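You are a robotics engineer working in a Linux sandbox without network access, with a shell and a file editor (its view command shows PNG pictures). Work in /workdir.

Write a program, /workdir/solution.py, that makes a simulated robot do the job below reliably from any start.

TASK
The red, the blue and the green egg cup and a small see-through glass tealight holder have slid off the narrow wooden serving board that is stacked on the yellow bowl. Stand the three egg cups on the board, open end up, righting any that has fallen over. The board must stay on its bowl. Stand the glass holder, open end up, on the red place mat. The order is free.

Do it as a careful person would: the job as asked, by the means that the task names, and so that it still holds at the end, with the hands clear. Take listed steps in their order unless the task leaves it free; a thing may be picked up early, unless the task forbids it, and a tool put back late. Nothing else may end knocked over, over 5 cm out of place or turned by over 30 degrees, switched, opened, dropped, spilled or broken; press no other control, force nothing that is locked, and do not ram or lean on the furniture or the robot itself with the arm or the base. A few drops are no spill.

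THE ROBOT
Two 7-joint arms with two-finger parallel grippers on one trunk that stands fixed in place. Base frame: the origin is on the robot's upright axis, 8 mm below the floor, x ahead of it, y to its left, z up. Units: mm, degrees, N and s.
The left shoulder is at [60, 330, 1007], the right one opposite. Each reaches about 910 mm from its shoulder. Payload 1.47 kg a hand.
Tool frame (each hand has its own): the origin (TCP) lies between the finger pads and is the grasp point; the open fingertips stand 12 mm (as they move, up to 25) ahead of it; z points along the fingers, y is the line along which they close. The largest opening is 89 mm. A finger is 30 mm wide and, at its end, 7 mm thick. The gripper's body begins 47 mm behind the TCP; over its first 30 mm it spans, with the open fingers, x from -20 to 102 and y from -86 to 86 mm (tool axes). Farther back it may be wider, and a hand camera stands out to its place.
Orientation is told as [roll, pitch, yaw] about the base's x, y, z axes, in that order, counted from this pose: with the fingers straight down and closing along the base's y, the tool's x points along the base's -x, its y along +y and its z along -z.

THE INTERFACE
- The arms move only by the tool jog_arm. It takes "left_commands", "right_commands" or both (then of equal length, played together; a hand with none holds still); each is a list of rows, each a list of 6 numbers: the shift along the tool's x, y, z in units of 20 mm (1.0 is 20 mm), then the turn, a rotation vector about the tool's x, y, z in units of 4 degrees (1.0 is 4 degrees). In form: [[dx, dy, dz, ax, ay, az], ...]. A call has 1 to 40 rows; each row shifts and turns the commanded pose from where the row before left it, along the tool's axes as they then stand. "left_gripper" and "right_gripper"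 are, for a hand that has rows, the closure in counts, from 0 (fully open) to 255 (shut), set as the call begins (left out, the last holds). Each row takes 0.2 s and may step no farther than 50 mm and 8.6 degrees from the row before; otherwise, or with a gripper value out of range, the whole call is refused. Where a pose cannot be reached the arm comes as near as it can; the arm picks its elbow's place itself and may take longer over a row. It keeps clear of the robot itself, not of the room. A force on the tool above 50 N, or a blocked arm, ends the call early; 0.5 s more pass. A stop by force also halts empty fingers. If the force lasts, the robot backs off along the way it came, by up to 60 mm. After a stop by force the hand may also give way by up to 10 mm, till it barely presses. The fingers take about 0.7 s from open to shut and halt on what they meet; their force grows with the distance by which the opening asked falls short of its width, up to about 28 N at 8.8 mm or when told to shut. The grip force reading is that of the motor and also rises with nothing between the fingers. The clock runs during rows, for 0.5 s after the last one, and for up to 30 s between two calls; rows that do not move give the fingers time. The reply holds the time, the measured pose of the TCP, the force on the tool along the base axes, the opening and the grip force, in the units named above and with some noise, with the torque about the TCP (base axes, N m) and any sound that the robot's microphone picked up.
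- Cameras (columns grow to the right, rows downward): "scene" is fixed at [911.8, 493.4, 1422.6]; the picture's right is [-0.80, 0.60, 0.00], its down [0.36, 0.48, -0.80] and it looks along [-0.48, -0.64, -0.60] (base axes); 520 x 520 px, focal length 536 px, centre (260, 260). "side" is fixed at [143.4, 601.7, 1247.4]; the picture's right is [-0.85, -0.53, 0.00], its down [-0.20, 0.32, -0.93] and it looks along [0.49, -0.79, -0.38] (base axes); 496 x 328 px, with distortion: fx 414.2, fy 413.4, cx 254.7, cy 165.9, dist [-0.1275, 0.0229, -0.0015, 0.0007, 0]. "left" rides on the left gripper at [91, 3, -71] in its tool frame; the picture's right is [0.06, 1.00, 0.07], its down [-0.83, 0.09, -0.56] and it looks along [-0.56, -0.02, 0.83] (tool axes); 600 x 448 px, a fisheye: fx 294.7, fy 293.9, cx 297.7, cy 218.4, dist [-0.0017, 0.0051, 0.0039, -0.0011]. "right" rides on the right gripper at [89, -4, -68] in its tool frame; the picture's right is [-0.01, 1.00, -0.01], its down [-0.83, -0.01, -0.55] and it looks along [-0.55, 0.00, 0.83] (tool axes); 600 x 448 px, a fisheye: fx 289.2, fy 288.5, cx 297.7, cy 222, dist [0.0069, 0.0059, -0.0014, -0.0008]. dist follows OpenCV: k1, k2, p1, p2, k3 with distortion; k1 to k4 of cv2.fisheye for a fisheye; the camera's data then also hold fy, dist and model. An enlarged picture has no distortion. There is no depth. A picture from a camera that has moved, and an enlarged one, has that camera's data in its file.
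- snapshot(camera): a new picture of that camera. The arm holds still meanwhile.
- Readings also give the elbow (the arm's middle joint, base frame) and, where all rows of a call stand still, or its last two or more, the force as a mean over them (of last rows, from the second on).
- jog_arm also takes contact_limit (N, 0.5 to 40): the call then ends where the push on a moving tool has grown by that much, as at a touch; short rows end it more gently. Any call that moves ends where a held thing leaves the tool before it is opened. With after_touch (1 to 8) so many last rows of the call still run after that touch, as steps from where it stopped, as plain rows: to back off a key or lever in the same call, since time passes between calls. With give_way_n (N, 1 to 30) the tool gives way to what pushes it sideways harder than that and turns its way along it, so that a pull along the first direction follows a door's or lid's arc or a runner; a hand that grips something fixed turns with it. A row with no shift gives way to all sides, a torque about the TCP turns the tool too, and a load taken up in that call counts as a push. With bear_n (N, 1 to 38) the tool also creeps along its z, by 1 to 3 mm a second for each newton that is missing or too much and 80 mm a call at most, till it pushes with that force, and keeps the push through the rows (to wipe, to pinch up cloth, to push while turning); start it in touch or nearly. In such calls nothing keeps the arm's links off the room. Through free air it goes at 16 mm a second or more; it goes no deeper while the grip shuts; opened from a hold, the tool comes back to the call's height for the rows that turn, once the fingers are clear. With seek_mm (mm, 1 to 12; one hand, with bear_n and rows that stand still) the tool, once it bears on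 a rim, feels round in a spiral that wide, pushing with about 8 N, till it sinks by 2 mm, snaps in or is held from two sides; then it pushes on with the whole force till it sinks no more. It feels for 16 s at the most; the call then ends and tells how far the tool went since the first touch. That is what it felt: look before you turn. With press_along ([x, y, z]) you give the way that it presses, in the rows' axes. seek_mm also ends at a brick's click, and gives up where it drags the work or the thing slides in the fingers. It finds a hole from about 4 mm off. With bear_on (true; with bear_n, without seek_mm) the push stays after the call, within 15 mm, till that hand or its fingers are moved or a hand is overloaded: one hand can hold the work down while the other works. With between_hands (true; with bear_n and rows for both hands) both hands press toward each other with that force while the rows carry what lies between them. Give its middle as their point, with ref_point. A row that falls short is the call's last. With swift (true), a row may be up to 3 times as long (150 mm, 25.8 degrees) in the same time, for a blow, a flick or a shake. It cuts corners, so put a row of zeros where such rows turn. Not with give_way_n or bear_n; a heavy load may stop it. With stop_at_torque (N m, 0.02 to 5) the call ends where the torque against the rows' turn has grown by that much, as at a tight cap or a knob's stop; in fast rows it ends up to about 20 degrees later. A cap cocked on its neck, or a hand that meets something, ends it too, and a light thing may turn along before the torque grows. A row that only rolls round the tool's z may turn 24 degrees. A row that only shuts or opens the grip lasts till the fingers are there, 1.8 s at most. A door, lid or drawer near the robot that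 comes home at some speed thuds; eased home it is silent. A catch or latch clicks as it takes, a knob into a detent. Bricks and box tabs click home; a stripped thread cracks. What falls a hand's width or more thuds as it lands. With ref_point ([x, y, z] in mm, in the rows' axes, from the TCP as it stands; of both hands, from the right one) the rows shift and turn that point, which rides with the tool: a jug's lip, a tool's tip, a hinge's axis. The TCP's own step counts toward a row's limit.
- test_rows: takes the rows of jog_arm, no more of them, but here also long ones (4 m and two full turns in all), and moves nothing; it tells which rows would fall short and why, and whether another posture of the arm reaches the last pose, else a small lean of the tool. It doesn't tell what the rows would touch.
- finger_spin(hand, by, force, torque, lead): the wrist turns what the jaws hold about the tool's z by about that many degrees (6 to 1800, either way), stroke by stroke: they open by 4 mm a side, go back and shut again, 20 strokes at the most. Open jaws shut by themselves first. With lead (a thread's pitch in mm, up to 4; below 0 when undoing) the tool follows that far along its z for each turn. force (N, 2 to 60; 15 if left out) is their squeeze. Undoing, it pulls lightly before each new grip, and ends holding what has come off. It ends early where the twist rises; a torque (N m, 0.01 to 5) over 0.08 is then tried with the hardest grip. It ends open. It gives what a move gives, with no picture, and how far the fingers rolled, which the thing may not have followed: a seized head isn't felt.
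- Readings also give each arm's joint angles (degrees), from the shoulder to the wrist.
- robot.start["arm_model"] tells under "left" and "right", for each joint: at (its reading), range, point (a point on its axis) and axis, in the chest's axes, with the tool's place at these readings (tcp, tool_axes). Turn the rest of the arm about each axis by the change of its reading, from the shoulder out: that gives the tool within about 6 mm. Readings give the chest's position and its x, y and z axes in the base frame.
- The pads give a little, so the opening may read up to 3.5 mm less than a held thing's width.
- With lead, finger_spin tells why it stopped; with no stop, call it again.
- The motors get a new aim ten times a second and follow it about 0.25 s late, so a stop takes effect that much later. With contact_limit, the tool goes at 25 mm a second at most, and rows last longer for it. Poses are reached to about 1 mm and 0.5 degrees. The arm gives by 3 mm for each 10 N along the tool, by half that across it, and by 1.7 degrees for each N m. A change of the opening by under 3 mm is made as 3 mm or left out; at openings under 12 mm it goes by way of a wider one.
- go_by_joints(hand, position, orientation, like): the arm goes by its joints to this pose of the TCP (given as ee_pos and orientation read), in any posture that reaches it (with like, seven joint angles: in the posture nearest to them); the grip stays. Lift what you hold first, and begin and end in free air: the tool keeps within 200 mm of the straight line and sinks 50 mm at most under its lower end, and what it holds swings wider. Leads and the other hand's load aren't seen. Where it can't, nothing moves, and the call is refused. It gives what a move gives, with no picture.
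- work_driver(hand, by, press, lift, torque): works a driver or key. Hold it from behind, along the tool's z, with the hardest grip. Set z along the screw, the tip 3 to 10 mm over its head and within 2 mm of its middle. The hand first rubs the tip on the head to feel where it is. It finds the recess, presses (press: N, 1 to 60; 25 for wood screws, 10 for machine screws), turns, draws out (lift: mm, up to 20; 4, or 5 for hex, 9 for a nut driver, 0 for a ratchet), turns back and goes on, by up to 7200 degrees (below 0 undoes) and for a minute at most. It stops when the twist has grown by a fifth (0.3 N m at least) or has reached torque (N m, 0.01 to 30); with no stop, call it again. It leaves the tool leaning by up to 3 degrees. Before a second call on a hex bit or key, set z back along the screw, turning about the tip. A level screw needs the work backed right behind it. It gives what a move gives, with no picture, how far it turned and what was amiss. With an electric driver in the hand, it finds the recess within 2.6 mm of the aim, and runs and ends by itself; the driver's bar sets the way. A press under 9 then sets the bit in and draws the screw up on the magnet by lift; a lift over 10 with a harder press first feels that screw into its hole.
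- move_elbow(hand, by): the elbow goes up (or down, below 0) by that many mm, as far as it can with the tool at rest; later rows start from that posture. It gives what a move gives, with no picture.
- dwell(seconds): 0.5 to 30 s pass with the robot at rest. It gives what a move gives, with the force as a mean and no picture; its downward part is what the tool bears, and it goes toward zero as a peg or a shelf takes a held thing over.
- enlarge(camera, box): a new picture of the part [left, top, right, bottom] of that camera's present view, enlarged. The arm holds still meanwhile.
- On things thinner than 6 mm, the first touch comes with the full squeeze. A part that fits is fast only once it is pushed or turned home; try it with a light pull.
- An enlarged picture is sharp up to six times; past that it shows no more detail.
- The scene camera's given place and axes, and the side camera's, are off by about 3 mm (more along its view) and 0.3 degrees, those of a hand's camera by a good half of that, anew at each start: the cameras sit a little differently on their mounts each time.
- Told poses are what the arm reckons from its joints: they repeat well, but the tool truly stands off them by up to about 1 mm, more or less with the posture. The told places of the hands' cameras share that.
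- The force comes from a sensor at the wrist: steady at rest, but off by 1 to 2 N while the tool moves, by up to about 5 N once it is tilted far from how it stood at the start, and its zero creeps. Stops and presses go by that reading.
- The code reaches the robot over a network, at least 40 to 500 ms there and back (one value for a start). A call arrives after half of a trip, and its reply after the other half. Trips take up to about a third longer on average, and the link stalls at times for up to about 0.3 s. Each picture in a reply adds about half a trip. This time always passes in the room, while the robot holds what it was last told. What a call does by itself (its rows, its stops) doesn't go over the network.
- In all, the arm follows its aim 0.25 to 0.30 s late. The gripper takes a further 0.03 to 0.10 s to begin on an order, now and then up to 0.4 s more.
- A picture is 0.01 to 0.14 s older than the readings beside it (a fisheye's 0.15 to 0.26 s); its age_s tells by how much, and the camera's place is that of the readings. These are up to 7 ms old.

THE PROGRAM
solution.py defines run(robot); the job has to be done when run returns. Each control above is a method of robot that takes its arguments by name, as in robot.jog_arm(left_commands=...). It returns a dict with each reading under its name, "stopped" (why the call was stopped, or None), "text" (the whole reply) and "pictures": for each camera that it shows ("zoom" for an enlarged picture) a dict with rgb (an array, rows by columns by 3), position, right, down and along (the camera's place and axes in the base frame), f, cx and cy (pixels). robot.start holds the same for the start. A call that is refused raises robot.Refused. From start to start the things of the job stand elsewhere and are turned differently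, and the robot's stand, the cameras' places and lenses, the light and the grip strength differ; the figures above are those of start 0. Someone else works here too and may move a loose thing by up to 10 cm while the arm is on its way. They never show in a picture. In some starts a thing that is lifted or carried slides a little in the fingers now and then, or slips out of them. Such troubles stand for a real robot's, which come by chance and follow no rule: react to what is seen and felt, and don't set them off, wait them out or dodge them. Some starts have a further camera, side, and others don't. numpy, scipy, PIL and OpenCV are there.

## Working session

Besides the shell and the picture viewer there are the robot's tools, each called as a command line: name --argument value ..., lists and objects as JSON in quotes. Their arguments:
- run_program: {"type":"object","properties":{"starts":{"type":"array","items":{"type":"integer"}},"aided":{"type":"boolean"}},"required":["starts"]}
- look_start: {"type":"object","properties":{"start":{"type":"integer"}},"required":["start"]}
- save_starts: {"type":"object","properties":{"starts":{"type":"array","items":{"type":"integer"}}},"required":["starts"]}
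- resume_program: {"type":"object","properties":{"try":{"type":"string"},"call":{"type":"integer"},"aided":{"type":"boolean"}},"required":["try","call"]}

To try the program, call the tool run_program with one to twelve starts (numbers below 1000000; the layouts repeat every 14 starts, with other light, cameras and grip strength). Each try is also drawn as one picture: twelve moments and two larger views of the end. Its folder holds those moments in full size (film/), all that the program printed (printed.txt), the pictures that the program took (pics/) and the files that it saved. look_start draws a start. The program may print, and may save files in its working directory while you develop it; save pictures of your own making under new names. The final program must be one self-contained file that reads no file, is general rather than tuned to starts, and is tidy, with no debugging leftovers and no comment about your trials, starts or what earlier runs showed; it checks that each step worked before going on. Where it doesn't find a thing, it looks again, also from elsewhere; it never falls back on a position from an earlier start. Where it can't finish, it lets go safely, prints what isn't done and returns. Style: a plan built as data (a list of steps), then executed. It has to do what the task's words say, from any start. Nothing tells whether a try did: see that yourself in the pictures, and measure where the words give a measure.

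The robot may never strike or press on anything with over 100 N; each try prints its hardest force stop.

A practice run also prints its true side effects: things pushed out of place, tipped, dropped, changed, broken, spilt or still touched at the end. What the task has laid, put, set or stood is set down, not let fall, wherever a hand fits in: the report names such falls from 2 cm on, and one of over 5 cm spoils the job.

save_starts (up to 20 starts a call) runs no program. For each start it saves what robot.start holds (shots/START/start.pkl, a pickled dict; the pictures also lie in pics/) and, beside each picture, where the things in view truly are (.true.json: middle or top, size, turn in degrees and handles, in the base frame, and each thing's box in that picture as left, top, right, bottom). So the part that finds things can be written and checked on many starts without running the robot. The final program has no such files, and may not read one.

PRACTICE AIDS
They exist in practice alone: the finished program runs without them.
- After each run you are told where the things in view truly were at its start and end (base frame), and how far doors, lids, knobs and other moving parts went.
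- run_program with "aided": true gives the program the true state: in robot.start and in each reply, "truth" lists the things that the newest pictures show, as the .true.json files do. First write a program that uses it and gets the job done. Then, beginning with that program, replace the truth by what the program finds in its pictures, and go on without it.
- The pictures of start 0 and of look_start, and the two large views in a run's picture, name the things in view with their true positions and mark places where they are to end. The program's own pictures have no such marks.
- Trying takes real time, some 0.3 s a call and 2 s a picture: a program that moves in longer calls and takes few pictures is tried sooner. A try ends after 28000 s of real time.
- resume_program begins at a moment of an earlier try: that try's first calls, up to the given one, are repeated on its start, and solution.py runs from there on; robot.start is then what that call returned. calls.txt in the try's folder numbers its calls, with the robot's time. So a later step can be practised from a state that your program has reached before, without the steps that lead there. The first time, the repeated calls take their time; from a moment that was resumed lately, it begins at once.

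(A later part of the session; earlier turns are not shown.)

```bash
cd /workdir && cat src/40_find.py src/42_table.py src/44_cups.py
```

```text
# ---------------------------------------------------------------- finding things

def mean_over(views, images, points, least=2.0):
    """The mean of the views' images at these places; places seen by few views count for less."""
    total, count = 0.0, 0.0
    for view, image in zip(views, images):
        values, seen = view.sample(image, points)
        total, count = total + values * seen, count + seen
    return (total / np.maximum(count, least)).astype(np.float32)


def edge_field(views, grid, least=4):
    """The edges that the views agree on in a plane, as vectors at twice their normal's angle in the grid."""
    total, count = 0.0, 0.0
    for view in views:
        image, seen = view.sample(view.logs, grid)
        gx, gy = cv2.Sobel(image, -1, 0, 1) / 4, cv2.Sobel(image, -1, 1, 0) / 4
        edges = cv2.blur(np.dstack([(gx * gx - gy * gy).sum(2), 2 * (gx * gy).sum(2)]), (3, 3))
        total, count = total + edges * (seen / (norm(edges) + 0.01))[..., None], count + seen
    return (total / np.maximum(count, least)[..., None]).astype(np.float32)


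def find_rings(views, radius, heights, count):
    """The middles of the clearest level rings of about this radius."""
    cell = 3.0
    span = np.arange(-int(radius / cell) - 4, int(radius / cell) + 5) * cell
    x, y = np.meshgrid(span, span, indexing="ij")
    line = np.exp(-((np.hypot(x, y) - radius) / (2 + radius / 25)) ** 2)
    kernels = [line / line.sum() * wave(2 * np.arctan2(y, x)) for wave in (np.cos, np.sin)]
    grids, matches = np.array([work_grid(height, cell) for height in heights]), []
    for grid in grids:
        edges = edge_field(views, grid)
        edges *= norm(edges)[..., None]
        matches.append(sum(cv2.filter2D(edges[..., i], -1, kernels[i]) for i in (0, 1)))
    return peaks(np.array(matches), grids, count, radius)


def peaks(scores, places, count, apart):
    """The places of the highest scores that lie this far apart on the table."""
    found = []
    for _ in range(count):
        best = np.unravel_index(scores.argmax(), scores.shape)
        if scores[best] <= 0:
            break
        found.append((places[best], scores[best]))
        scores = np.where(norm((places - places[best])[..., :2]) > apart, scores, 0)
    return found


def edge_strength(views, points, normals):
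    """The mean contrast across edges through these points (rows of the arrays are edges)."""
    total, count = 0.0, 1e-6
    for view in views:
        inner, seen = view.sample(view.logs, points - 1.5 * normals)
        outer, _ = view.sample(view.logs, points + 1.5 * normals)
        step = norm(cv2.blur(inner - outer, (3, 1)))
        total, count = total + (np.sqrt(step + 0.01) * seen).sum(), count + seen.sum()
    return total / count


def find_board(views, rim):
    """The board over the bowl's rim, from the edges that agree between the views at that height."""
    cell, half = 1.5, 160
    span = np.arange(-half, half + 1) * cell
    grid = plane_grid(rim + 4 * UP, level(0), level(90 * DEG), span, span)
    tensor = edge_field(views, grid)

    def edges_along(heading):
        along, across = level(heading)[:2], level(heading + 90 * DEG)[:2]
        at = (plane_grid(0, along, across, span, span) / cell + half).astype(np.float32)
        turned = cv2.remap(tensor, at[..., 1], at[..., 0], cv2.INTER_LINEAR)
        return -turned @ level(2 * heading)[:2]

    def best_pair(profile, shortest, longest, off_centre):
        gap, middle = span[None] - span[:, None], (span[None] + span[:, None]) / 2
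        root = np.sqrt(np.maximum(profile, 0))
        score = (root[None] + root[:, None]) * (gap > shortest) * (gap < longest) * (abs(middle) < off_centre)
        return score.max(), middle.flat[score.argmax()], gap.flat[score.argmax()]

    (_, side, width), heading = max((best_pair(edges_along(h)[abs(span) < 130].mean(0), 80, 110, 45), h)
                                    for h in np.arange(0, 180, 1) * DEG)
    ends = -edges_along(heading)[:, abs(span - side) < width / 2 - 4].mean(1)
    _, shift, length = best_pair(ends, 3.0 * width, 3.45 * width, 65)
    centre = rim + shift * level(heading) + side * level(heading + 90 * DEG) + 4 * UP

    def outline_strength(q):
        along, across, t = level(q[3]), level(q[3] + 90 * DEG), np.linspace(-0.46, 0.46, 40)[:, None]
        normals = np.array([across, -across, along, -along])[:, None]
        lines = np.array([t * q[4] * along] * 2 + [t * q[5] * across] * 2)
        return edge_strength(views, q[:3] + lines + normals * q[[5, 5, 4, 4], None, None] / 2, normals)

    q, strength = maximise(outline_strength, [*centre, heading, length, width], [1, 1, 2, 0.01, 2, 2])
    return Board(q[:3] + 1.5 * UP, *q[3:]) if strength > 0.3 else None


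def fit_bowl(views, rim):
    """The bowl, from the outer edge of its rim."""
    normals = circle(1.0, count=120)[None]
    q, _ = maximise(lambda q: edge_strength(views, np.append(q[:2], rim[2]) + q[2] * normals, normals),
                    [*rim[:2], 88.0], [3, 3, 2])
    return np.append(q[:2], rim[2])


def table_colour(view, bowl, table):
    """The table's commonest colour in this view, as logarithms."""
    grid = work_grid(table, 12.0)
    colours, seen = view.sample(view.logs, grid)
    colours = colours[seen & (grid[..., 0] > bowl[0] - 70)]
    colours = colours[colours[:, 1] >= np.median(colours[:, 1])]
    mode = np.median(colours, 0)
    for _ in range(5):
        mode = np.average(colours, 0, np.exp(-(norm(colours - mode) / 0.2) ** 2))
    return mode


def largest(mask):
    labels, count = ndimage.label(mask)
    return labels == 1 + np.bincount(labels.ravel(), minlength=2)[1:].argmax() if count else mask


def depth_inside(mask):
    return ndimage.distance_transform_edt(np.pad(mask, 1))[1:-1, 1:-1] * MAP_CELL


def find_mat(views, colours, table):
    """A map of how far inside the red mat each place lies."""
    reddish = []
    for view, colour in zip(views, colours):
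        redness = view.logs[..., 0] - view.logs[..., 1]
        reddish.append(np.float32((redness > max(0.27, colour[0] - colour[1] + 0.07))
                                  & (view.logs[..., 1] < colour[1] - 0.08)))
    mask = mean_over(views, reddish, work_grid(table)) > 0.55
    mask = ndimage.binary_opening(ndimage.binary_fill_holes(mask), iterations=5)
    return depth_inside(largest(mask))


def find_table_top(views, bowl, table):
    """A map of how far behind the table's near edge each place lies."""
    grid = work_grid(table, 3.0)
    edges, best = edge_field(views, grid), (0.0, 0.0, 0.0)
    for heading in np.arange(-25, 25, 0.5) * DEG:
        depth = (bowl - grid) @ level(heading)
        front = (depth > 60) & (depth < 330)
        votes = np.bincount((depth[front] / 3).round().astype(int), edges[front] @ level(2 * heading)[:2])
        best = max(best, (votes.max(), 3.0 * votes.argmax(), heading))
    return (work_grid(table) - bowl) @ level(best[2]) + best[1]


def backgrounds(views, colours, table, mat, top):
    """For each view, the pixels that show nothing but table, mat or floor."""
    shade = mean_over(views, [v.logs[..., 1] - c[1] for v, c in zip(views, colours)], work_grid(table))
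    darkest = np.clip(0.72 * np.percentile(shade[mat > 0], 12), -0.9, -0.4)
    for view, colour in zip(views, colours):
        red, green, blue = np.moveaxis(view.logs - colour, 2, 0)
        ground = view.on_plane(view.pixels, table)
        inside = read_map(top, ground)
        floor, warmth = (inside < 0) & (view.clear > 0), red - blue
        plain = (green > darkest) & (red - green > -0.25)
        plain &= cv2.morphologyEx(green, cv2.MORPH_GRADIENT, np.ones((3, 3))) < 0.2
        if floor.any():
            plain[floor] = warmth[floor] < np.median(warmth[floor]) + 0.15
        plain |= (read_map(ndimage.grey_dilation(mat, 3), ground) > 0) | (abs(inside) < 9)
        yield cv2.morphologyEx(np.uint8(plain), cv2.MORPH_OPEN, np.ones((9, 9), np.uint8))


def map_clutter(views, plains, table, board, top):
    """A map of how tall things stand: the air is empty where views see the background through it."""
    air = np.stack([work_grid(table + height) for height in np.arange(3, 250, MAP_CELL)], 2)
    flat = air.reshape(air.shape[0], -1, 3)
    empty, looks = 0, 0
    for view, plain in zip(views, plains):
        kind, seen = view.sample(np.where(view.cover([board.corners]), 2, plain).astype(np.uint8), flat)
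        seen &= (kind < 2) | (flat[..., 2] > board.top[2])
        empty, looks = empty + (seen & (kind > 0)), looks + seen
    solid = ((empty < 2) & (empty < 0.21 * looks) & (looks >= 2)).reshape(air.shape[:3])
    footing = ndimage.binary_dilation(solid[..., 3:7].all(2), iterations=4) | (top < 20)
    solid &= footing[..., None] | (air[..., 2] < table + 45)
    solid &= (top >= 20)[..., None] | (air[..., 2] < table + CHAIR_BACK)
    layer, heights = solid[..., 0], np.zeros(air.shape[:2])
    for k in range(solid.shape[2]):
        layer = ndimage.binary_dilation(layer) & solid[..., k:k + 3].any(2)
        heights[layer & solid[..., k]] = (k + 1) * MAP_CELL
    return ndimage.grey_opening(heights, 2)


def cup_colours(logs, background):
    """How surely each pixel shows each cup's glaze, from 0 to 1."""
    red, green, blue = np.moveaxis(logs, -1, 0)
    warmth = background[0] - background[1]
    reddish = max(0.55, warmth + 0.35)
    return {"red": ramp(red - green, reddish, reddish + 0.3),
            "blue": ramp(blue - red, 0.1, 0.35) * ramp(blue - green, 0, 0.12) * ramp(background[0] - red, 0.15, 0.4),
            "green": (ramp(green - red + warmth, 0.08, 0.2) * ramp(green - blue, 0.15, 0.35)
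                      * ramp(background[0] - red, 0.25, 0.5))}


class Patch:
    """The part of a view round one cup, as evidence for (+1) and against (-1) the cup being there."""

    def __init__(self, view, name, centre, cell, hidden=None):
        self.eye, self.range = view.position, norm(centre - view.position)
        self.axes = rotation(swing(view.axes[:, 2], centre - view.position)) @ view.axes
        self.cell, self.half = cell, int(54 / cell)
        span = np.arange(-self.half, self.half + 1) * cell
        grid = plane_grid(centre, self.axes[:, 1], self.axes[:, 0], span, span)
        logs, seen = view.sample(view.logs, grid)
        shown = logs[seen] if seen.any() else logs[0]
        colours = cup_colours(logs, np.median(shown[shown[:, 1] >= np.median(shown[:, 1])], 0))
        if hidden is not None:
            coarse = cv2.resize(grid, (30, 30))
            seen &= cv2.resize(np.float32(hidden(coarse, self.eye)), seen.shape) < 0.3
        warmth = logs[..., 0] - logs[..., 1] - np.median(shown[:, 0] - shown[:, 1])
        murky = ramp(np.median(shown[:, 0]) - logs[..., 0], 0.3, 0.6) * ramp(-warmth, -0.03, 0.05)
        doubt = np.max([murky, *colours.values()], 0)
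        self.seen, self.own = seen, colours[name] * seen
        self.openness = seen[norm(grid - centre) < 28].mean()
        disc = cv2.getStructuringElement(cv2.MORPH_ELLIPSE, (int(6 / cell) | 1,) * 2)
        filled = ndimage.binary_fill_holes(cv2.morphologyEx(self.own, cv2.MORPH_CLOSE, disc) > 0.5)
        self.evidence = np.float32(np.maximum(self.own - (1 - self.own) * (1 - 0.85 * doubt), 1.5 * filled - 1) * seen)
        self.edges = edge_field([view], grid, 1) * seen[..., None]

    def project(self, points):
        q = (points - self.eye) @ self.axes
        return np.float32(q[..., :2] / np.maximum(q[..., 2:], 1) * self.range / self.cell + self.half)

    def silhouette(self, rings):
        pixels = (16 * self.project(rings)).round().astype(np.int32)
        mask = np.zeros(self.evidence.shape, np.uint8)
        for part in (pixels[:2], pixels[1:]):
            cv2.fillConvexPoly(mask, cv2.convexHull(part.reshape(-1, 2)), 255, cv2.LINE_AA, 4)
        return cv2.erode(mask, None).astype(np.float32) / 255

    def support(self, rings):
        return float(self.silhouette(rings).ravel() @ self.evidence.ravel()) * self.cell ** 2 / 1500

    def edge_support(self, cup):
        """How much of the cup's contour and of the rings that face the camera lies on edges of the picture."""
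        rings = cup.rings(24)
        pixels = self.project(rings)
        height = (self.eye - cup.centre) @ cup.axis
        front, behind = (cv2.convexHull(part.reshape(-1, 2))[:, 0] for part in (pixels[1:], pixels[:2]))
        if height < cup.outline[1, 1]:
            front, behind = behind, front
        cover = self.inside(front)
        total = self.along(front) + self.along(behind, 1 - cover)
        if abs(height) > cup.half_height:
            total += self.along(pixels[-1 if height > 0 else 0], cv2.erode(cover, None, iterations=2))
        if height > cup.half_height:
            crease, lip = self.project(rings[2:] - CUP_WALL * unit(rings[-1] - rings[-1].mean(0)))
            steepness = ramp((height - cup.half_height) / self.range, 0.15, 0.45)
            total += steepness * (self.along(lip) + 0.7 * self.along(crease, self.inside(lip)))
        return total * self.cell / 300

    def inside(self, loop):
        return cv2.fillConvexPoly(np.zeros(self.seen.shape, np.uint8), np.int32(loop.round()), 1)

    def along(self, loop, shown=None):
        """The length in cells over which a closed line follows edges, where it is shown."""
        sides = np.roll(loop, -1, 0) - loop
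        points = loop[:, None] + sides[:, None] * np.float32([[0.12], [0.38], [0.62], [0.88]])
        edges = cv2.remap(self.edges, points, None, cv2.INTER_LINEAR)
        if shown is not None:
            edges *= cv2.remap(shown, points, None, cv2.INTER_NEAREST)[..., None]
        x, y = sides.T
        wanted = np.stack([x * x - y * y, -2 * x * y], 1) / (norm(sides)[:, None] + 1e-6)
        return float((np.maximum((edges * wanted[:, None]).sum(2), 0) * norm(edges)).mean(1).sum())


def support(patches, cup, by_edges=False):
    rings = cup.rings()
    return sum(patch.support(rings) + (patch.edge_support(cup) if by_edges else 0.0) for patch in patches)


def likeness(patches, cup):
    """How well the cup's outline matches the colour in the patches: 1 at best, near 0 for other things."""
    inside = outside = area = 0.0
    for patch in patches:
        mask = patch.silhouette(cup.rings())
        around = cv2.dilate(mask, np.ones((int(20 / patch.cell) | 1,) * 2, np.uint8)) - mask
        inside += (mask * (patch.evidence > 0.1)).sum() * patch.cell ** 2
        outside += (around * patch.own).sum() * patch.cell ** 2
        area += (mask * patch.seen).sum() * patch.cell ** 2
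    return (inside - outside) / max(area, 700)


def refine_cup(patches, cup, floor, resize=False, by_edges=False, effort=250):
    """Shift and turn the cup until its outline fits best; it keeps touching the floor's height, if any."""
    def varied(q):
        trial = replace(cup, centre=cup.centre + q[:3], axis=unit(cup.axis + cup.axes[:, :2] @ q[3:5]))
        if resize:
            trial = replace(trial, outline=CUP_OUTLINE * np.clip(q[5], 0.94, 1.06))
        return trial

    def score(q):
        trial = varied(q)
        gap = 0.0 if floor is None else trial.rings()[..., 2].min() - floor
        return support(patches, trial, by_edges) - 0.004 * len(patches) * math.hypot(gap, 1)

    steps = np.array([3, 3, 3, 0.25, 0.25] + [0.03] * resize) / (1 + by_edges)
    q, best = maximise(score, [0.0] * 5 + [cup.radius / CUP_OUTLINE[-1, 0]] * resize, steps, effort)
    return varied(q), best


def fit_cup(patches, cup, floor, by_edges=False):
    """The pose and size of a cup near its given place, whichever way up it is."""
    axes = [UP, -UP] + [unit(level(h) + UP * rise) for rise, step in ((0, 45), (1.1, 90), (-1.1, 120))
                        for h in np.arange(0, 360, step) * DEG]
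    trials = [refine_cup(patches, replace(cup, axis=axis), floor, effort=70) for axis in axes]
    shortlist = trials[:2] + sorted(trials[2:], key=lambda t: -t[1])[:3]
    trials = [refine_cup(patches, trial, floor) for trial, _ in shortlist]
    if by_edges:
        starts = [cup] + [trial for trial, _ in trials] + [replace(t, axis=a) for (t, _), a in zip(trials, axes[:2])]
        trials = [refine_cup(patches, settled(start, floor), floor, by_edges=True, effort=150) for start in starts]
    return refine_cup(patches, max(trials, key=lambda t: t[1])[0], floor, True, by_edges, 400)[0]


def lying_axis(thing, heading):
    """The axis of a thing that lies on its side, on its rim and its widest part near the foot."""
    rise, run = thing.outline[-1] - thing.outline[thing.outline[:2, 0].argmax()]
    return unit(level(heading) + UP * rise / run)


def settled(thing, floor):
    """The thing in the resting pose that it is nearly in."""
    if floor is None:
        return thing
    for axis in (UP, -UP, lying_axis(thing, heading_of(thing.axis))):
        if angle_between(axis, thing.axis) < 11 * DEG:
            return replace(thing, axis=axis).resting_on(floor)
    return thing.resting_on(floor)


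def find_cup(views, colours, scene, name):
    """The cup of this colour on the table, on the board or in the bowl, or None."""
    cell = 4.0
    glaze = [np.float32(cup_colours(v.logs, c)[name]) for v, c in zip(views, colours)]
    grids = np.array([work_grid(scene.table + height, cell) for height in (22, 50, 80, 108)])
    scores = []
    for grid in grids:
        tint = mean_over(views, glaze, grid, 3) ** 2
        blob = cv2.GaussianBlur(tint, (0, 0), 11 / cell) - 1.6 * cv2.GaussianBlur(tint, (0, 0), 30 / cell)
        possible = (read_map(scene.top, grid) > 0) & (read_map(scene.clutter, grid) < 110)
        if scores:
            possible = (scene.board.margin(grid) > 0) | (scene.bowl.distance(grid) < 0)
        scores.append(blob * possible)
    best, found = 0.36, None
    for centre, _ in peaks(np.array(scores), grids, 4, 45):
        cup = Vessel(name, centre, UP, CUP_OUTLINE)
        for _ in range(2):
            floor = scene.floor_under(cup)
            cup = cup if floor is None else cup.resting_on(floor)
            patches = [Patch(view, name, cup.centre, 1.3, scene.hidden if floor else None) for view in views]
            patches = sorted(patches, key=lambda p: p.range / (p.openness + 0.01))[:4]
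            cup, moved = fit_cup(patches, cup, floor), cup.centre
            if norm(cup.centre - moved) < 10:
                break
        if likeness(patches, cup) > best:
            best, found = likeness(patches, cup), settled(replace(cup, outline=CUP_OUTLINE), floor)
        if best > 0.7:
            break
    return found


def rim_darkness(views, glass):
    """How dark the top of the glass's wall is in the views, all the way round."""
    ring = circle(glass.radius - 3.3, glass.half_height - 1, 72) @ glass.axes.T
    return float(mean_over(views, [v.dark_lines for v in views], glass.centre + ring[None], min(2, len(views))).mean())


def fit_glass(views, glass, reach=6.0):
    """The standing glass near its given place, and the darkness of its rim."""
    def moved(shift):
        return replace(glass, centre=glass.centre + np.append(shift, 0.0))

    shifts = list(itertools.product(np.arange(-reach, reach + 1, 2.0), repeat=2))
    start = max(shifts, key=lambda shift: rim_darkness(views, moved(shift)))
    shift, darkness = maximise(lambda shift: rim_darkness(views, moved(shift)), start, [1, 1])
    return moved(shift), darkness


def find_glass(views, colours, scene):
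    """The standing glass: a dark ring through which the table or the mat shows. None if there is none."""
    best, found = 0.035, None
    light = [np.float32(v.logs[..., 1] > c[1] - 0.6) for v, c in zip(views, colours)]
    for rim, roundness in find_rings(views, 31, [scene.table + 57], 6):
        glass, darkness = fit_glass(views, Vessel(GLASS, rim, UP, GLASS_OUTLINE).resting_on(scene.table))
        clear = mean_over(views, light, rim + circle(16.0)[None]).mean()
        score = roundness * darkness * (1.0 if read_map(scene.mat, rim) > 0 else ramp(clear, 0.1, 0.5))
        if score > best and read_map(scene.top, rim) > 0 and scene.bowl.distance(glass.centre) > 20:
            best, found = score, glass
    return found


def refit_load(scene, view, held):
    """A cup between the pads, in the tool's frame, after it may have slid and turned on them."""
    patch = Patch(view, held.name, view.tool.to_base(held.centre), 0.7, scene.hidden)

    def slid(q):
        return replace(held, centre=held.centre + q[:3], axis=rotation(q[3:]) @ held.axis)

    def score(q):
        cup, change = slid(q).carried_to(view.tool), norm(q * (1, 2, 1, 25, 25, 25))
        return 0.6 * patch.support(cup.rings()) + patch.edge_support(cup) - 0.005 * math.hypot(change, 2)

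    shifts = np.arange(-18, 19, 3.0)
    starts = [np.array([x, 0, z, 0, turn * DEG, 0]) for x in shifts for z in shifts for turn in range(-24, 25, 8)]
    fits = [maximise(score, start, [1.5] * 3 + [0.08] * 3, 200)
            for start in [np.zeros(6)] + sorted(starts, key=score)[-5:]]
    q = max(fits, key=lambda fit: fit[1])[0]
    if likeness([patch], slid(q).carried_to(view.tool)) < 0.3:
        return held
    return slid(q * (1, 0, 1, 0, abs(q[4]) > 5 * DEG, 0))


def refit(scene, thing, views, any_way_up):
    """The thing as these close views show it near its given place, or None if one of them does not."""
    floor = scene.floor_under(thing)
    if thing.name == GLASS:
        glass, _ = fit_glass(views, thing, 12.0)
        return glass if all(fit_glass([view], glass)[1] > 0.25 for view in views) else None
    patches = [Patch(view, thing.name, thing.centre, 0.8, scene.hidden if floor else None) for view in views]
    if any_way_up:
        cup = fit_cup(patches, thing, floor, by_edges=True)
    else:
        shifted = (replace(thing, centre=thing.centre + shift) for shift in block(*[range(-14, 15, 2)] * 2, [0]))
        cup = max(shifted, key=lambda trial: support(patches, trial, by_edges=True))
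        cup, _ = refine_cup(patches, cup, floor, by_edges=True)
    agreed = all(likeness([patch], cup) > 0.3 for patch in patches if patch.openness > 0.6)
    return settled(cup, floor) if agreed and likeness(patches, cup) > 0.4 else None


def read_scene(views, table=None):
    """The scene in these views, or None if they show no bowl with a board. table is its felt height."""
    rings = find_rings(views, 86, np.arange(760, 930, 10) if table is None else [table + BOWL_HEIGHT], 1)
    board = find_board(views, rings[0][0]) if rings and rings[0][1] > 0.25 else None
    if board is None:
        return None
    if table is None:
        table = board.top[2] - BOARD_THICKNESS - BOWL_HEIGHT
    board = replace(board, top=np.append(board.top[:2], table + BOWL_HEIGHT + BOARD_THICKNESS))
    rim = fit_bowl(views, np.append(rings[0][0][:2], table + BOWL_HEIGHT - 2))
    colours = [table_colour(view, rim, table) for view in views]
    mat, top = find_mat(views, colours, table), find_table_top(views, rim, table)
    clutter = map_clutter(views, backgrounds(views, colours, table, mat, top), table, board, top)
    scene = Scene(table, board, Vessel("bowl", rim, UP, BOWL_OUTLINE).resting_on(table), mat, top, clutter)
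    found = [find_glass(views, colours, scene)] + [find_cup(views, colours, scene, name) for name in CUPS]
    scene.things = {thing.name: thing for thing in found if thing}
    grid = work_grid(table)
    known = scene.board.margin(grid) > -25
    for thing in (scene.bowl, *scene.things.values()):
        known |= norm((grid - thing.centre)[..., :2]) < thing.radius + 26
    clutter = ndimage.grey_opening(np.where(known, 0, clutter), 2)
    # Thin handles and rails on tall things hardly show, so those get room to spare.
    scene.clutter = np.maximum(clutter, ndimage.grey_dilation(np.where(clutter > 85, 1.25 * clutter, 0), 3))
    return scene
```

```bash
cd /workdir && cat src/50_arm.py src/60_plan.py
```

```text
# ---------------------------------------------------------------- the arms

STILL = [0.0] * 6
ROW_TURN = 8.4 * DEG


class Setback(Exception):
    """A step did not work out; the robot has to look again and plan anew."""


class Arm:
    """One arm with its gripper and camera."""

    def __init__(self, robot, hand):
        self.robot, self.hand, self.reading = robot, hand, robot.start
        self.shoulder = np.add(robot.start["chest position"], robot.start["arm_model"][hand]["point"][0])
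        self.side = 1 if hand == "left" else -1
        lens = camera_pose(robot.start["pictures"][hand])
        self.camera = Pose(self.pose.to_tool(lens.p), self.pose.R.T @ lens.R)
        self.first_view = View(robot.start["pictures"][hand], self.camera, self.opening)

    @property
    def pose(self):
        turn = Rotation.from_euler("xyz", self.reading[self.hand + "_orientation"], degrees=True)
        return Pose(np.array(self.reading[self.hand + "_ee_pos"], float),
                    turn.as_matrix() @ np.diag([-1.0, 1.0, -1.0]))

    @property
    def opening(self):
        return self.reading[self.hand + "_gripper_width"]

    def bearing(self, point):
        return heading_of(point - self.shoulder)

    def posture(self, pose):
        """Where the wrist is at this pose, and how far the tool is spun from the middle of its range."""
        lean, heading = lean_and_heading(pose.R)
        flange = pose.p - TOOL_LENGTH * pose.R[:, 2]
        bearing = self.bearing(flange)
        return flange - WRIST_OFFSET * rotation(lean) @ level(bearing), wrap(heading - bearing)

    def strain(self, pose):
        """A cost that is zero at easy poses and infinite at those out of reach."""
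        wrist, spin = self.posture(pose)
        stretch, spread = norm(wrist - self.shoulder), norm((wrist - self.shoulder)[:2])
        if stretch > WRIST_REACH or spread < 170 or abs(spin) > MAX_SPIN:
            return math.inf
        return (max(0.0, stretch - WRIST_REACH + 40) / 40 + max(0.0, 250 - spread) / 60
                + (spin / MAX_SPIN) ** 4)

    def between(self, start, end, step, turn):
        """Poses along a straight move, turning the way that stays inside the wrist's range."""
        leans, headings = zip(lean_and_heading(start.R), lean_and_heading(end.R))
        spin = self.posture(end)[1] - self.posture(start)[1]
        sweep = spin + wrap(headings[1] - headings[0] - spin)
        if abs(wrap(sweep)) < 20 * DEG:
            sweep = wrap(sweep)
        count = math.ceil(max(norm(end.p - start.p) / step, (abs(sweep) + norm(leans[1] - leans[0])) / turn, 1))
        return [Pose(start.p + t * (end.p - start.p),
                     tool_axes(leans[0] + t * (leans[1] - leans[0]), headings[0] + t * sweep))
                for t in np.arange(1, count + 1) / count]

    def trace(self, waypoints, step, turn):
        return [pose for a, b in zip(waypoints, waypoints[1:]) for pose in self.between(a, b, step, turn)]

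    def rows(self, waypoints, step, turn=ROW_TURN):
        poses = [self.pose] + self.trace([self.pose] + list(waypoints), step, turn)
        return [[*(a.to_tool(b.p) / 20).tolist(),
                 *(Rotation.from_matrix(a.R.T @ b.R).as_rotvec(degrees=True) / 4).tolist()]
                for a, b in zip(poses, poses[1:])]

    def can_follow(self, waypoints):
        for coarse in (1, 1.5, 2.5):
            rows = self.rows(waypoints, 70 * coarse, 20 * DEG * coarse)
            if len(rows) <= 40:
                break
        try:
            reply = self.robot.test_rows(**{self.hand + "_commands": rows})
        except self.robot.Refused:
            return False
        return "fall short" not in reply["text"]

    def jog(self, rows, opening=None, **options):
        """Play rows; returns why they were stopped, or None."""
        if opening is not None:
            options[self.hand + "_gripper"] = int(np.clip(255 * (1 - opening / FULL_OPENING), 0, 255))
        for first in range(0, len(rows), 40):
            try:
                self.reading = self.robot.jog_arm(**{self.hand + "_commands": rows[first:first + 40]}, **options)
            except self.robot.Refused as refusal:
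                raise Setback(f"the {self.hand} arm refused a move: {refusal}") from refusal
            if self.reading["stopped"]:
                return self.reading["stopped"]
        return None

    def move(self, waypoints, step=40.0, **options):
        stopped = self.jog(self.rows(waypoints, step) + [STILL] * 2, **options)
        if stopped:
            raise Setback(f"the {self.hand} arm {stopped.split(';')[0]}")
        if norm(self.pose.p - waypoints[-1].p) > 6:
            raise Setback(f"the {self.hand} arm fell short")

    def set_opening(self, opening):
        self.jog([STILL] * 4, opening)

    def sink_to_touch(self, expected, lowest):
        """Go straight down until something is felt, most slowly near the TCP's expected height."""
        for height, step in ((expected + 7, 2.0), (expected - 9, 0.5), (lowest, 1.0)):
            drop = self.pose.p[2] - height
            if drop > 0 and self.jog(self.rows([self.pose.shifted(-drop * UP)], step), contact_limit=3.0):
                return
        raise Setback(f"the {self.hand} hand felt nothing under it")

    def unwind(self):
        """Turn the wrist's last joint away from the end of its range."""
        angle = self.reading[self.hand + "_joint angles"][6]
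        if abs(angle) > 110:
            self.jog([STILL[:5] + [math.copysign(2.0, angle * self.side)]] * 8)

    def aim(self, eye, target, roll=0.0):
        """The tool pose that puts the camera at eye, looking at target."""
        along = unit(target - eye)
        axes = tool_axes(np.zeros(3), self.bearing(eye) + roll)
        axes = rotation(swing(axes @ self.camera.R[:, 2], -UP)) @ axes
        axes = rotation(swing(-UP, along)) @ axes
        return Pose(eye - axes @ self.camera.p, axes)

    def snapshot(self):
        return View(self.robot.snapshot(camera=self.hand)["pictures"][self.hand], self.camera, self.opening)

    def zoom(self, centre, radius=62.0):
        """An enlarged view of what lies round this place."""
        lens, place = self.first_view, self.pose.to_tool(centre)
        half = min(lens.focal[0] * math.atan2(radius, norm(place - self.camera.p)), 170)
        middle = np.clip(lens.project(lens.tool.to_base(place)), half, np.array(lens.shape[::-1]) - half - 1)
        box = [int(v) for v in (*(middle - half), *(middle + half))]
        return View(self.robot.enlarge(camera=self.hand, box=box)["pictures"]["zoom"], self.camera, self.opening)


# ---------------------------------------------------------------- choosing grips and paths

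# A grasp or a set-down: the tool's pose, the opening that clears the thing, the offsets that lead the
# empty and the laden hand away from that pose, the thing in the tool frame, and its width in the grip.
Grip = namedtuple("Grip", "pose opening empty_way laden_way held width")

STAND_OFF = 64.0
HOVER = 30.0
LEAST_GAP = 2.0
FLOOR_GAP = 3.0
TILTS = np.array([0, 10, -10, 20, -20, 30, -28, -35, 40, 52, 60, 65, 69]) * DEG
GRIP_SPOTS = np.array(list(itertools.product(np.arange(-24, 25, 2.0), np.arange(-6, 41, 2.0))))
BOARD_SLOTS = {-55: 0.0, 0: 0.6, 55: 1.2, -28: 5.0, 28: 5.0, -68: 6.0, 68: 6.0}
DETOURS = {0: 6.0, 86.5: 11.0, -86.5: 11.0, 180: 18.0}


def tilted(heading, tilt, roll=0.0):
    """Tool axes with the camera toward heading and the fingers tilted toward it."""
    return rotation(roll * level(heading)) @ tool_axes(-tilt * level(heading + 90 * DEG), heading)


def hand_depth(axes, opening):
    """How far the hand reaches below its TCP."""
    return -min((points @ axes[2]).min() for points in hand_points(round(opening)))


def crowding(gap):
    return 8 * math.exp((LEAST_GAP - gap) / 4) if gap >= LEAST_GAP else math.inf


def cheapest(options, evaluate):
    """Yield (cost, result) in rising order, evaluating no more of the (base cost, option) pairs than needed."""
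    ready = []
    for base, option in sorted((o for o in options if o[0] < math.inf), key=lambda o: o[0]) + [(math.inf, None)]:
        ready.sort(key=lambda entry: -entry[0])
        while ready and ready[-1][0] <= base + 0.2 + 0.04 * len(ready):
            yield ready.pop()
        if option is not None:
            extra, result = evaluate(*option)
            if extra < math.inf:
                ready.append((base + extra, result))


def holds(thing, axes, floor):
    """Good ways to have the thing between the pads with the tool so turned: (cost, held, width)."""
    axis = thing.axis @ axes
    endwise = abs(axis[1]) > 0.7
    aligned = unit(axis * ((0, 1, 0) if endwise else (1, 0, 1)))
    tip = fingertip(2 * thing.radius)

    def depth_in_pad(offsets):
        x, z = np.moveaxis(GRIP_SPOTS[:, None] + offsets, 2, 0)
        return np.minimum(PAD_HALF_WIDTH - abs(x), np.minimum(tip - z, z - tip + PAD_LENGTH))

    if endwise:
        purchase = np.minimum(depth_in_pad(circle(thing.radius - 3)[:, :2]).max(1), depth_in_pad(0.0)[:, 0] + 12)
        seat, widths = depth_in_pad(0.0)[:, 0] + 6, np.full(len(GRIP_SPOTS), 2 * thing.half_height)
    else:
        heights = np.linspace(-thing.half_height, thing.half_height, 22)
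        radii = np.interp(heights, thing.outline[:, 1], thing.outline[:, 0])
        depths = depth_in_pad(heights[:, None] * aligned[::2])
        widest = np.where(depths > -3, radii, 0).max(1)
        band = radii > widest[:, None] - 0.9
        purchase, seat = np.where(band, depths, -1).max(1), (band * depths).sum(1) / band.sum(1)
        on_foot = widest < thing.radius - 1
        purchase[on_foot] = np.where(widest[on_foot] == radii[0], np.minimum(depths[on_foot, 0], 7), -1)
        seat, widths = np.where(on_foot, purchase, seat), 2 * widest
    rise = -GRIP_SPOTS @ axes[2, ::2]
    spare = thing.centre[2] + rise - hand_depth(axes, 2 * thing.radius) - floor
    back = GRIP_SPOTS[:, 1] + ((thing.rings() - thing.centre) @ axes[:, 2]).min()
    cost = (0.25 * np.maximum(0, 10 - purchase) + 0.2 * np.maximum(0, 14 - seat) + 0.03 * norm(GRIP_SPOTS - (0, 14))
            + 0.3 * np.maximum(0, 7 - spare) + 1.5 * (angle_between(axis, aligned) / (15 * DEG)) ** 2)
    cost[(purchase < 3) | (spare < FLOOR_GAP) | (back < max(-38, tip - 30 - thing.radius))] = math.inf
    shallow = cost - 0.36 * GRIP_SPOTS[:, 1]
    return [(cost[i], replace(thing, centre=np.insert(GRIP_SPOTS[i], 1, 0), axis=aligned), widths[i])
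            for i in {cost.argmin(), shallow.argmin(), (shallow + 0.6 * rise).argmin()} if cost[i] < math.inf]


def resting_tilts(held):
    """The tool tilts at which the held thing can be set down, each with the thing's own tilt in degrees."""
    if abs(held.axis[1]) > 0.7:
        return [(0.0, 86.5), (20 * DEG, 86.5)]
    upright = math.atan2(held.axis[0], -held.axis[2])
    options = [(wrap(upright + lean * DEG), lean) for lean in DETOURS]
    return [(tilt, lean) for tilt, lean in options if -42 * DEG < tilt < 73 * DEG]


class Planner:
    """Chooses what one arm does in a scene, by how much room each choice leaves."""

    def __init__(self, scene, arm, name=None):
        self.scene, self.arm, self.name = scene, arm, name

    def hand_gap(self, pose, opening, ignore=None):
        wrist = self.arm.posture(pose)[0]
        arm = wrist + np.array([[0], [90]]) * unit(self.arm.shoulder + 150 * UP - wrist)
        gaps = self.scene.distance(np.vstack([arm, pose.to_base(np.vstack(hand_points(round(opening))))]), ignore)
        return min(gaps[:2].min() - 70, gaps[2:].min())

    def load_gap(self, pose, held):
        return self.scene.distance(held.carried_to(pose).rings().reshape(-1, 3), held.name).min()

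    def route(self, start, end, opening, held=None):
        """Waypoints of a low path to end that keeps its distance, or None. A load is kept lower still."""
        def gap(pose):
            low = pose.p[2] - hand_depth(pose.R, opening) - self.scene.table
            if held is None:
                return min(self.hand_gap(pose, opening), 2 * low)
            low = min(low, held.carried_to(pose).rings()[..., 2].min() - self.scene.table)
            return min(self.hand_gap(pose, opening, held.name), self.load_gap(pose, held), 2 * low)

        def gap_along(path):
            return min(gap(pose) for pose in self.arm.trace(path, 14, 6 * DEG))

        def shaft(pose):
            """A place at or beside the pose from which the hand can rise."""
            options = [(gap_along([pose, pose.shifted(140 * UP)]) + 2, pose)]
            if options[0][0] < min(gap(pose), 14):
                sides = [pose.shifted(side) for side in circle(40.0, count=8)]
                options += [(gap_along([pose, side, side.shifted(140 * UP)]), side) for side in sides
                            if self.arm.strain(side) < math.inf]
            return max(options, key=lambda option: option[0])[1]

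        first, last, paths = shaft(start), shaft(end), [(0.0, ([start, end],))]
        for height in (80, 110, 140, 165, 190, 220, 260, 310, 370):
            up, down = (pose.shifted(UP * max(self.scene.table + height - pose.p[2], 0)) for pose in (first, last))
            paths.append((height / (60 if held else 300), ([start, first, up, down, last, end],)))
            for turning_place in (up.p, down.p) if held else ():
                turn = [Pose(turning_place, up.R), Pose(turning_place, down.R)]
                if all(self.arm.strain(pose) < math.inf for pose in turn):
                    paths.append((height / 60 + 0.7, ([start, first, up, *turn, down, last, end],)))
        wanted = min(gap(start) - 3, gap(end) - 3, 26)

        def evaluate(path):
            least = gap_along(path)
            cost = crowding(least / 2 + 1) if least < wanted else 0.0
            return cost, [b for a, b in zip(path, path[1:]) if norm(a.p - b.p) + abs(a.R - b.R).sum() > 0] or [end]

        return next(cheapest(paths, evaluate), (None, None))[1]

    def room_for(self, pose, held, width, aside=None):
        """The cost of opening the fingers at this pose and of coming and going, and the Grip that does it.
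        The load goes straight up or down, unless a direction is given in which it may be drawn aside."""
        cost, opening = min((crowding(self.hand_gap(pose, opening, self.name)) + extra, opening)
                            for opening, extra in ((min(width + 19, FULL_OPENING), 0.0), (width + 11, 1.0)))
        if cost == math.inf:
            return cost, None

        def best_way(ways, gap_at):
            def evaluate(way):
                stops = self.arm.trace([pose] + [pose.shifted(offset) for offset in way], 12, 1)
                return crowding(min(gap_at(stop) for stop in stops)), way
            return next(cheapest([(0.3 * i, (way,)) for i, way in enumerate(ways)], evaluate), (math.inf, None))

        back, closing = -pose.R[:, 2], pose.R[:, 1]
        ways = [[STAND_OFF * unit(d - closing * (d @ closing))] for d in (back, UP, back * (1, 1, 0.3))]
        empty_cost, empty = best_way(ways, lambda stop: self.hand_gap(stop, opening, self.name))
        if empty is None:
            return math.inf, None
        allowance = max(0.0, 9 - self.load_gap(pose, held))
        lifts = [[HOVER * UP]]
        if aside is not None:
            lifts += [[6 * UP + 12 * aside, 10 * UP + 45 * aside, HOVER * UP + 55 * aside], *ways]
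        laden_cost, laden = best_way(lifts, lambda stop: min(self.hand_gap(stop, width, self.name),
                                                             self.load_gap(stop, held) + allowance))
        return max(cost, empty_cost) + laden_cost / 2, Grip(pose, opening, empty, laden, held, width)

    @cached_property
    def free_spots(self):
        """Roomy places on the bare table, in easy reach, for setting a thing down to grip it anew."""
        scene = self.scene
        grid = work_grid(scene.table + 25, 15.0)
        room = np.minimum(scene.distance(grid, self.name), scene.distance(grid + 55 * UP, self.name))
        inside = read_map(scene.top, grid)
        score = (np.minimum(room, 160) / 25 + np.minimum(inside, 130) / 20
                 - abs(norm((grid - self.arm.shoulder)[..., :2]) - 520) / 50 - norm(grid - scene.board.top) / 200)
        return [p - 25 * UP for p, _ in peaks((score + 20) * (room > 60) * (inside > 60), grid, 2, 80)]

    @cached_property
    def goals(self):
        """Where the thing is to stand, each place with a cost. Cups stand over the bowl, where the board can't tip."""
        scene, board = self.scene, self.scene.board
        if self.name == GLASS:
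            grid = work_grid(scene.table + MAT_THICKNESS)
            score = np.minimum(scene.mat, 150) - 0.5 * np.maximum(norm((grid - self.arm.shoulder)[..., :2]), 600)
            middle = grid[scene.mat > 0.9 * scene.mat.max()].mean(0)
            score = (score + 500 - 0.1 * norm(grid - middle)) * (scene.mat > 70)
            return [(place, 1.0 * i) for i, (place, _) in enumerate(peaks(score, grid, 3, 60))]
        along = level(board.heading) * np.sign(level(board.heading) @ (0, self.arm.side, 0))
        middle = board.top + along * ((scene.bowl.centre - board.top) @ along)
        return [(middle + along * offset, cost) for offset, cost in BOARD_SLOTS.items()]

    def set_downs(self, held, width, near=None, to_goal=True):
        """Ways to set the held thing down, best first: at its goal if it can stand there, else on the table."""
        options = []
        for tilt, lean in resting_tilts(held):
            places = [(spot, DETOURS[lean] + 0.5 * i) for i, spot in enumerate(self.free_spots)]
            places += self.goals if to_goal and lean == 0 else []
            height = -held.carried_to(Pose(np.zeros(3), tilted(0.0, tilt))).rings(32)[..., 2].min()
            shortfall = max(0.0, hand_depth(tilted(0.0, tilt), width) + 2 - height)
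            if shortfall > 12:
                continue
            for heading in self.scene.board.heading + np.arange(0, 360, 15) * DEG:
                axes = tilted(heading, tilt)
                for place, cost in places:
                    pose = Pose(place - (axes @ held.centre) * (1, 1, 0) + (height + 1.05 * shortfall) * UP, axes)
                    cost += self.arm.strain(pose) + 1.5 * (axes @ held.axis @ level(self.arm.bearing(place))) ** 2
                    cost += 0.5 * (tilt / (45 * DEG)) ** 2 + 1.5 * shortfall
                    if near is not None and cost < math.inf:
                        cost += 0.15 * abs(self.arm.posture(pose)[1] - self.arm.posture(near)[1])
                    options.append((cost, (pose,)))

        def evaluate(pose):
            others = [t for t in self.scene.things.values() if t.name != self.name]
            rings = held.carried_to(pose).rings().reshape(-1, 3)
            if any(other.distance(rings).min() < 5 for other in others):
                return math.inf, None
            return self.room_for(pose, held, width)

        return cheapest(options, evaluate)

    def grasps(self, thing):
        """Ways to take the thing up, best first, counting in what can then be done with it."""
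        floor = self.scene.floor_under(thing) or thing.rings()[..., 2].min()
        if abs(thing.axis[2]) > 0.99:
            turns = [(heading, 0.0) for heading in np.arange(0, 360, 10) * DEG]
        else:
            sides = (0, 90, 180, 270) if abs(thing.axis[2]) < 0.2 else (0, 180)
            turns = [(heading_of(thing.axis) + (side + skew) * DEG, roll * DEG)
                     for side in sides for skew in (0, -14, 14) for roll in (0, -12, 12, -24, 24)]
        options = []
        for (heading, roll), tilt in itertools.product(turns, TILTS):
            axes = tilted(heading, tilt, roll)
            if self.arm.strain(Pose(thing.centre - 20 * axes[:, 2], axes)) == math.inf:
                continue
            for cost, held, width in holds(thing, axes, floor):
                pose = Pose(thing.centre - axes @ held.centre, axes)
                later = min((DETOURS[lean] if lean else 0.0 for _, lean in resting_tilts(held)), default=math.inf)
                cost += self.arm.strain(pose) + 0.7 * (tilt / (45 * DEG)) ** 2 + (roll / (24 * DEG)) ** 2
                options.append((cost + later, (pose, held, width, later)))
        around = circle(1.0, count=16)
        room = self.scene.distance(thing.centre + 30 * around + thing.half_height * UP, self.name)
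        outlooks = {}

        def evaluate(pose, held, width, later):
            cost, grip = self.room_for(pose, held, width, around[room.argmax()])
            if cost == math.inf:
                return cost, None
            key = (*(held.centre / 6).round(), *(held.axis * 12).round())
            if key not in outlooks:
                outlooks[key] = next(self.set_downs(held, width), (math.inf, None))[0]
            return cost + outlooks[key] - later, grip

        return cheapest(options, evaluate)

    def viewpoints(self, thing, earlier):
        """Poses that show the thing from another side than the earlier views did, best first."""
        here, options = self.arm.pose, []
        for rise, heading in itertools.product(np.array([25, 40, 55, 70]) * DEG, np.arange(0, 360, 30) * DEG):
            toward = level(heading) * math.cos(rise) + UP * math.sin(rise)
            apart = min((angle_between(toward, view.position - thing.centre) for view in earlier), default=math.pi)
            cost = 6 * max(0.0, 55 * DEG - apart) + 2 * abs(rise - (70 if thing.name == GLASS else 50) * DEG)
            for roll in np.arange(-135, 180, 45) * DEG:
                pose = self.arm.aim(thing.centre + 290 * toward, thing.centre, roll)
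                effort = (norm(pose.p - here.p) / 400 + norm(pose.R - here.R).sum() / 4
                          + 0.8 * angle_between(pose.R[:, 2], -UP) ** 2)
                if pose.R[2, 2] < -0.35:
                    options.append((cost + effort + self.arm.strain(pose), (pose,)))

        def evaluate(pose):
            hidden = self.scene.hidden(thing.rings(8).reshape(-1, 3), pose.to_base(self.arm.camera.p)).mean()
            low = pose.p[2] - hand_depth(pose.R, FULL_OPENING) - self.scene.table
            return 8 * hidden + crowding(min(self.hand_gap(pose, FULL_OPENING), low - 40) - 30), pose

        return cheapest(options, evaluate)
```

```bash
cd /workdir && dev/log.sh 013_start64; python3 dev/ends.py 013; cat dev/ends.py dev/log.sh; ls runs | tail -20
```

```text
#0 t0 survey
 table 748.7 board [651.7 36 835.3] 103.9 | glass [552 -101 778] 0 | blue [599 565 770] 0 | green [637 317 770] 0 cpu29
#18 t31 feel_table
 #23 touch r17 [585.4, 435.8, 772.7] [0.3, 0.2, 0.5] 0.0
 table 748.4 [748]
#24 t73 inspect glass
 at [551.6 -101.5 777.4] tilt0 err [-0.4 0.5 0.4] tilt 0
#31 t86 pick glass
 p[551.5 -101.6 783.8] h20 t20 r0 w68+19 held[-2 0 6] [0.3 0 -0.9] gap34.9 top95 cpu0
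 at [551.2 -101.1 777.4] tilt0 err [-0.8 0.9 0.4] tilt 0
 gripped 68 [0.3, -1.1, 0.5] [10.5, 22.9, 11.9, 129.0, -28.6, 9.7, 28]
 opening 68.0
#37 t100 put glass
 p[659.8 -294 785.3] h-1 t20 r0 w68+19 held[-2 0 6] [0.3 0 -0.9] gap32 top67 cpu0
 #42 touch r17 [658.8, -293.8, 786] [-0.3, 0.0, -1.4] 68.0
 release dz 0.7
 at [659.8 -292.6 778.9] tilt0 err [-0.2 1.4 0.9] tilt 0
#45 t116 inspect green
 at [638 314.2 769.1] tilt0 err [2 1.2 0.1] tilt 0
#52 t128 pick green
 p[637.2 314.2 785.2] h0 t10 r0 w43+19 held[-2 0 16] [0.2 0 -1] gap18.4 top100 cpu1
 at [636.9 315 769.1] tilt0 err [0.9 2 0.1] tilt 0
 gripped 39.3 [-0.3, -0.7, 0.7] [-2.7, 28.8, 4.3, 113.6, -5.3, 27.6, 5.6]
 opening 39.3
#58 t147 put green
 load [0.8 0 13.6] [0.2 0 -1] tilt0 err [2.4 -0.7 2.6] tilt 5
 p[662.4 -16.3 869] h-31 t10 r0 w43+19 held[0.8 0 13.6] [0.2 0 -1] gap11.3 top151 cpu1
 load [1 0 13.6] [0.2 0 -1] tilt0 err [1.4 -2.3 2.9] tilt 5
 #65 touch r13 [663.9, -15.5, 872.1] [-0.2, -0.6, 0.6] 39.3
 load [1.4 0 13.4] [0.2 0 -1] tilt0 err [2.1 -1.4 2.1] tilt 5
 release dz 3.1
 at [667.4 -13.5 855.7] tilt0 err [3.4 0.5 0.7] tilt 0
#69 t174 inspect blue
 at [597.2 560.9 769.5] tilt0 err [-0.8 0.9 0.5] tilt 0
#75 t184 pick blue
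 p[597.2 560.9 785.5] h40 t0 r0 w43+19 held[0 0 16] [0 0 -1] gap43.8 top101 cpu1
 at [597 561.9 769.5] tilt0 err [-1 1.9 0.5] tilt 0
 gripped 41.6 [0.2, -0.3, 0] [-15.5, 35.3, -9.1, 99.4, 7.5, 45.9, 11.9]
 opening 41.6
#81 t203 put blue
 load [-0.1 0 15.8] [0 0 -1] tilt0 err [0.6 1.2 0.4] tilt 2
 p[651.9 35.3 872] h-61 t0 r0 w43+19 held[-0.1 0 15.8] [0 0 -1] gap16.5 top154 cpu0
 load [-0.8 0 16.5] [0 0 -1] tilt0 err [0.6 -0.9 0.1] tilt 2
 #88 touch r18 [649.3, 34.2, 872.5] [0.3, 0.1, 0.2] 41.6
 load [-2.5 0 17.6] [0 0 -1] tilt0 err [0.1 1.5 -1.1] tilt 2
 release dz 0.6
 at [651.2 34.9 856.1] tilt0 err [3.2 -0.1 1.1] tilt 0
#92 t230 survey
 table 748.4 board [651.5 35.9 835] 103.8 | glass [660 -292 777] 0 | blue [649 37 856] 0 | green [665 -12 856] 0 cpu21
#109 t257 search red
 table 748.4 board [650.9 35.5 835] 104 | glass [660 -293 777] 0 | red [649 219 770] 0 | blue [647 37 856] 0 | green [664 -15 856] 0 cpu33
#134 t319 inspect red
 at [648.1 217.6 769.1] tilt0 err [0.1 1.6 0.1] tilt 0
#140 t356 pick red
 p[647.9 218.4 785.2] h100 t-10 r-0 w43+19 held[2 0 16] [-0.2 -0 -1] gap13.3 top100 cpu5
 at [646.2 216.4 769.1] tilt0 err [-1.8 0.4 0.1] tilt 0
 gripped 41.9 [0.0, -0.2, -0.3] [7.5, 35.2, 0.9, 100.2, 13.6, 42.1, 98.1]
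 opening 41.9
#146 t380 put red
 load [2.3 0 16.3] [-0.2 0 -1] tilt0 err [0 0.7 0.2] tilt 0
 p[638.4 85.3 872.1] h-76 t-10 r-0 w43+19 held[2.3 0 16.3] [-0.2 0 -1] gap14.4 top154 cpu1
 load [1 0 17.8] [-0.2 0 -1] tilt0 err [0.3 -0.4 -0.5] tilt 0
 #153 touch r19 [637.6, 84.9, 871.8] [0.3, 0.1, 0.4] 41.9
 load [-7.1 0 22.6] [-0.2 0 -1] tilt0 err [-2.1 8.4 -4.2] tilt 0
 release dz -0.3
 SETBACK the red one is not where it was expected [640.4 74.7 935.2] 61.7 [13.0, 44.3, 24.3, 60.3, -23.5, 86.3, -40.7]
#157 t409 survey
 table 748.4 board [651.8 36.2 835] 103.8 | glass [660 -292 777] 0 | blue [648 37 856] 0 | green [665 -12 856] 0 cpu19
#174 t437 search red
 table 748.4 board [651 35.5 835] 104 | glass [660 -293 777] 0 | red [632 77 864] 115 | blue [647 34 856] 0 | green [664 -13 856] 0 cpu31
#199 t497 inspect red
 at [638.3 90.4 855.4] tilt0 err [1.3 3.4 0.4] tilt 0
#205 t534 pick red
#205 t534 put red
end #206 t541 cpu214
"""ends.py RUNPREFIX: the board and the mat at the end of each try"""
import sys; sys.path.insert(0,'dev')
from data import *
ims=[];names=[]
for d in sorted(sum((glob.glob(f'runs/{p}*') for p in sys.argv[1:]),[]),key=lambda d:(d[:8],int(d.split('start')[1]))):
    f=sorted(glob.glob(d+'/film/*'))
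    film=cv2.imread(d+'/film.png')
    last=[x for x in f if 'scene' in x or True]
    im=cv2.imread(sorted(x for x in f if re.search(r'/\d+[^/]*png$',x))[-1])[...,::-1]
    h,w=im.shape[:2]; ims.append(np.ascontiguousarray(im[:,im.max((0,2))>0])); names.append(d[5:])
montage(ims,names,'view/a.png',4,420)
#!/bin/sh
sed -e 's/stop: stopped in row \([0-9]*\) ([a-z ]*): the force on the tool changed by as much as was asked; the */touch r\1 /' -e 's/  */ /g' -e 's/\[ /[/g' -e 's/\.0\([] ]\)/\1/g' /workdir/runs/$1*/log.txt | cut -c1-190
009_start0
009_start10
009_start11
009_start12
009_start13
010_start0
010_start14
010_start28
013_start61
013_start62
013_start63
013_start64
013_start65
013_start66
013_start67
013_start68
013_start69
013_start71
013_start72
013_start74
```

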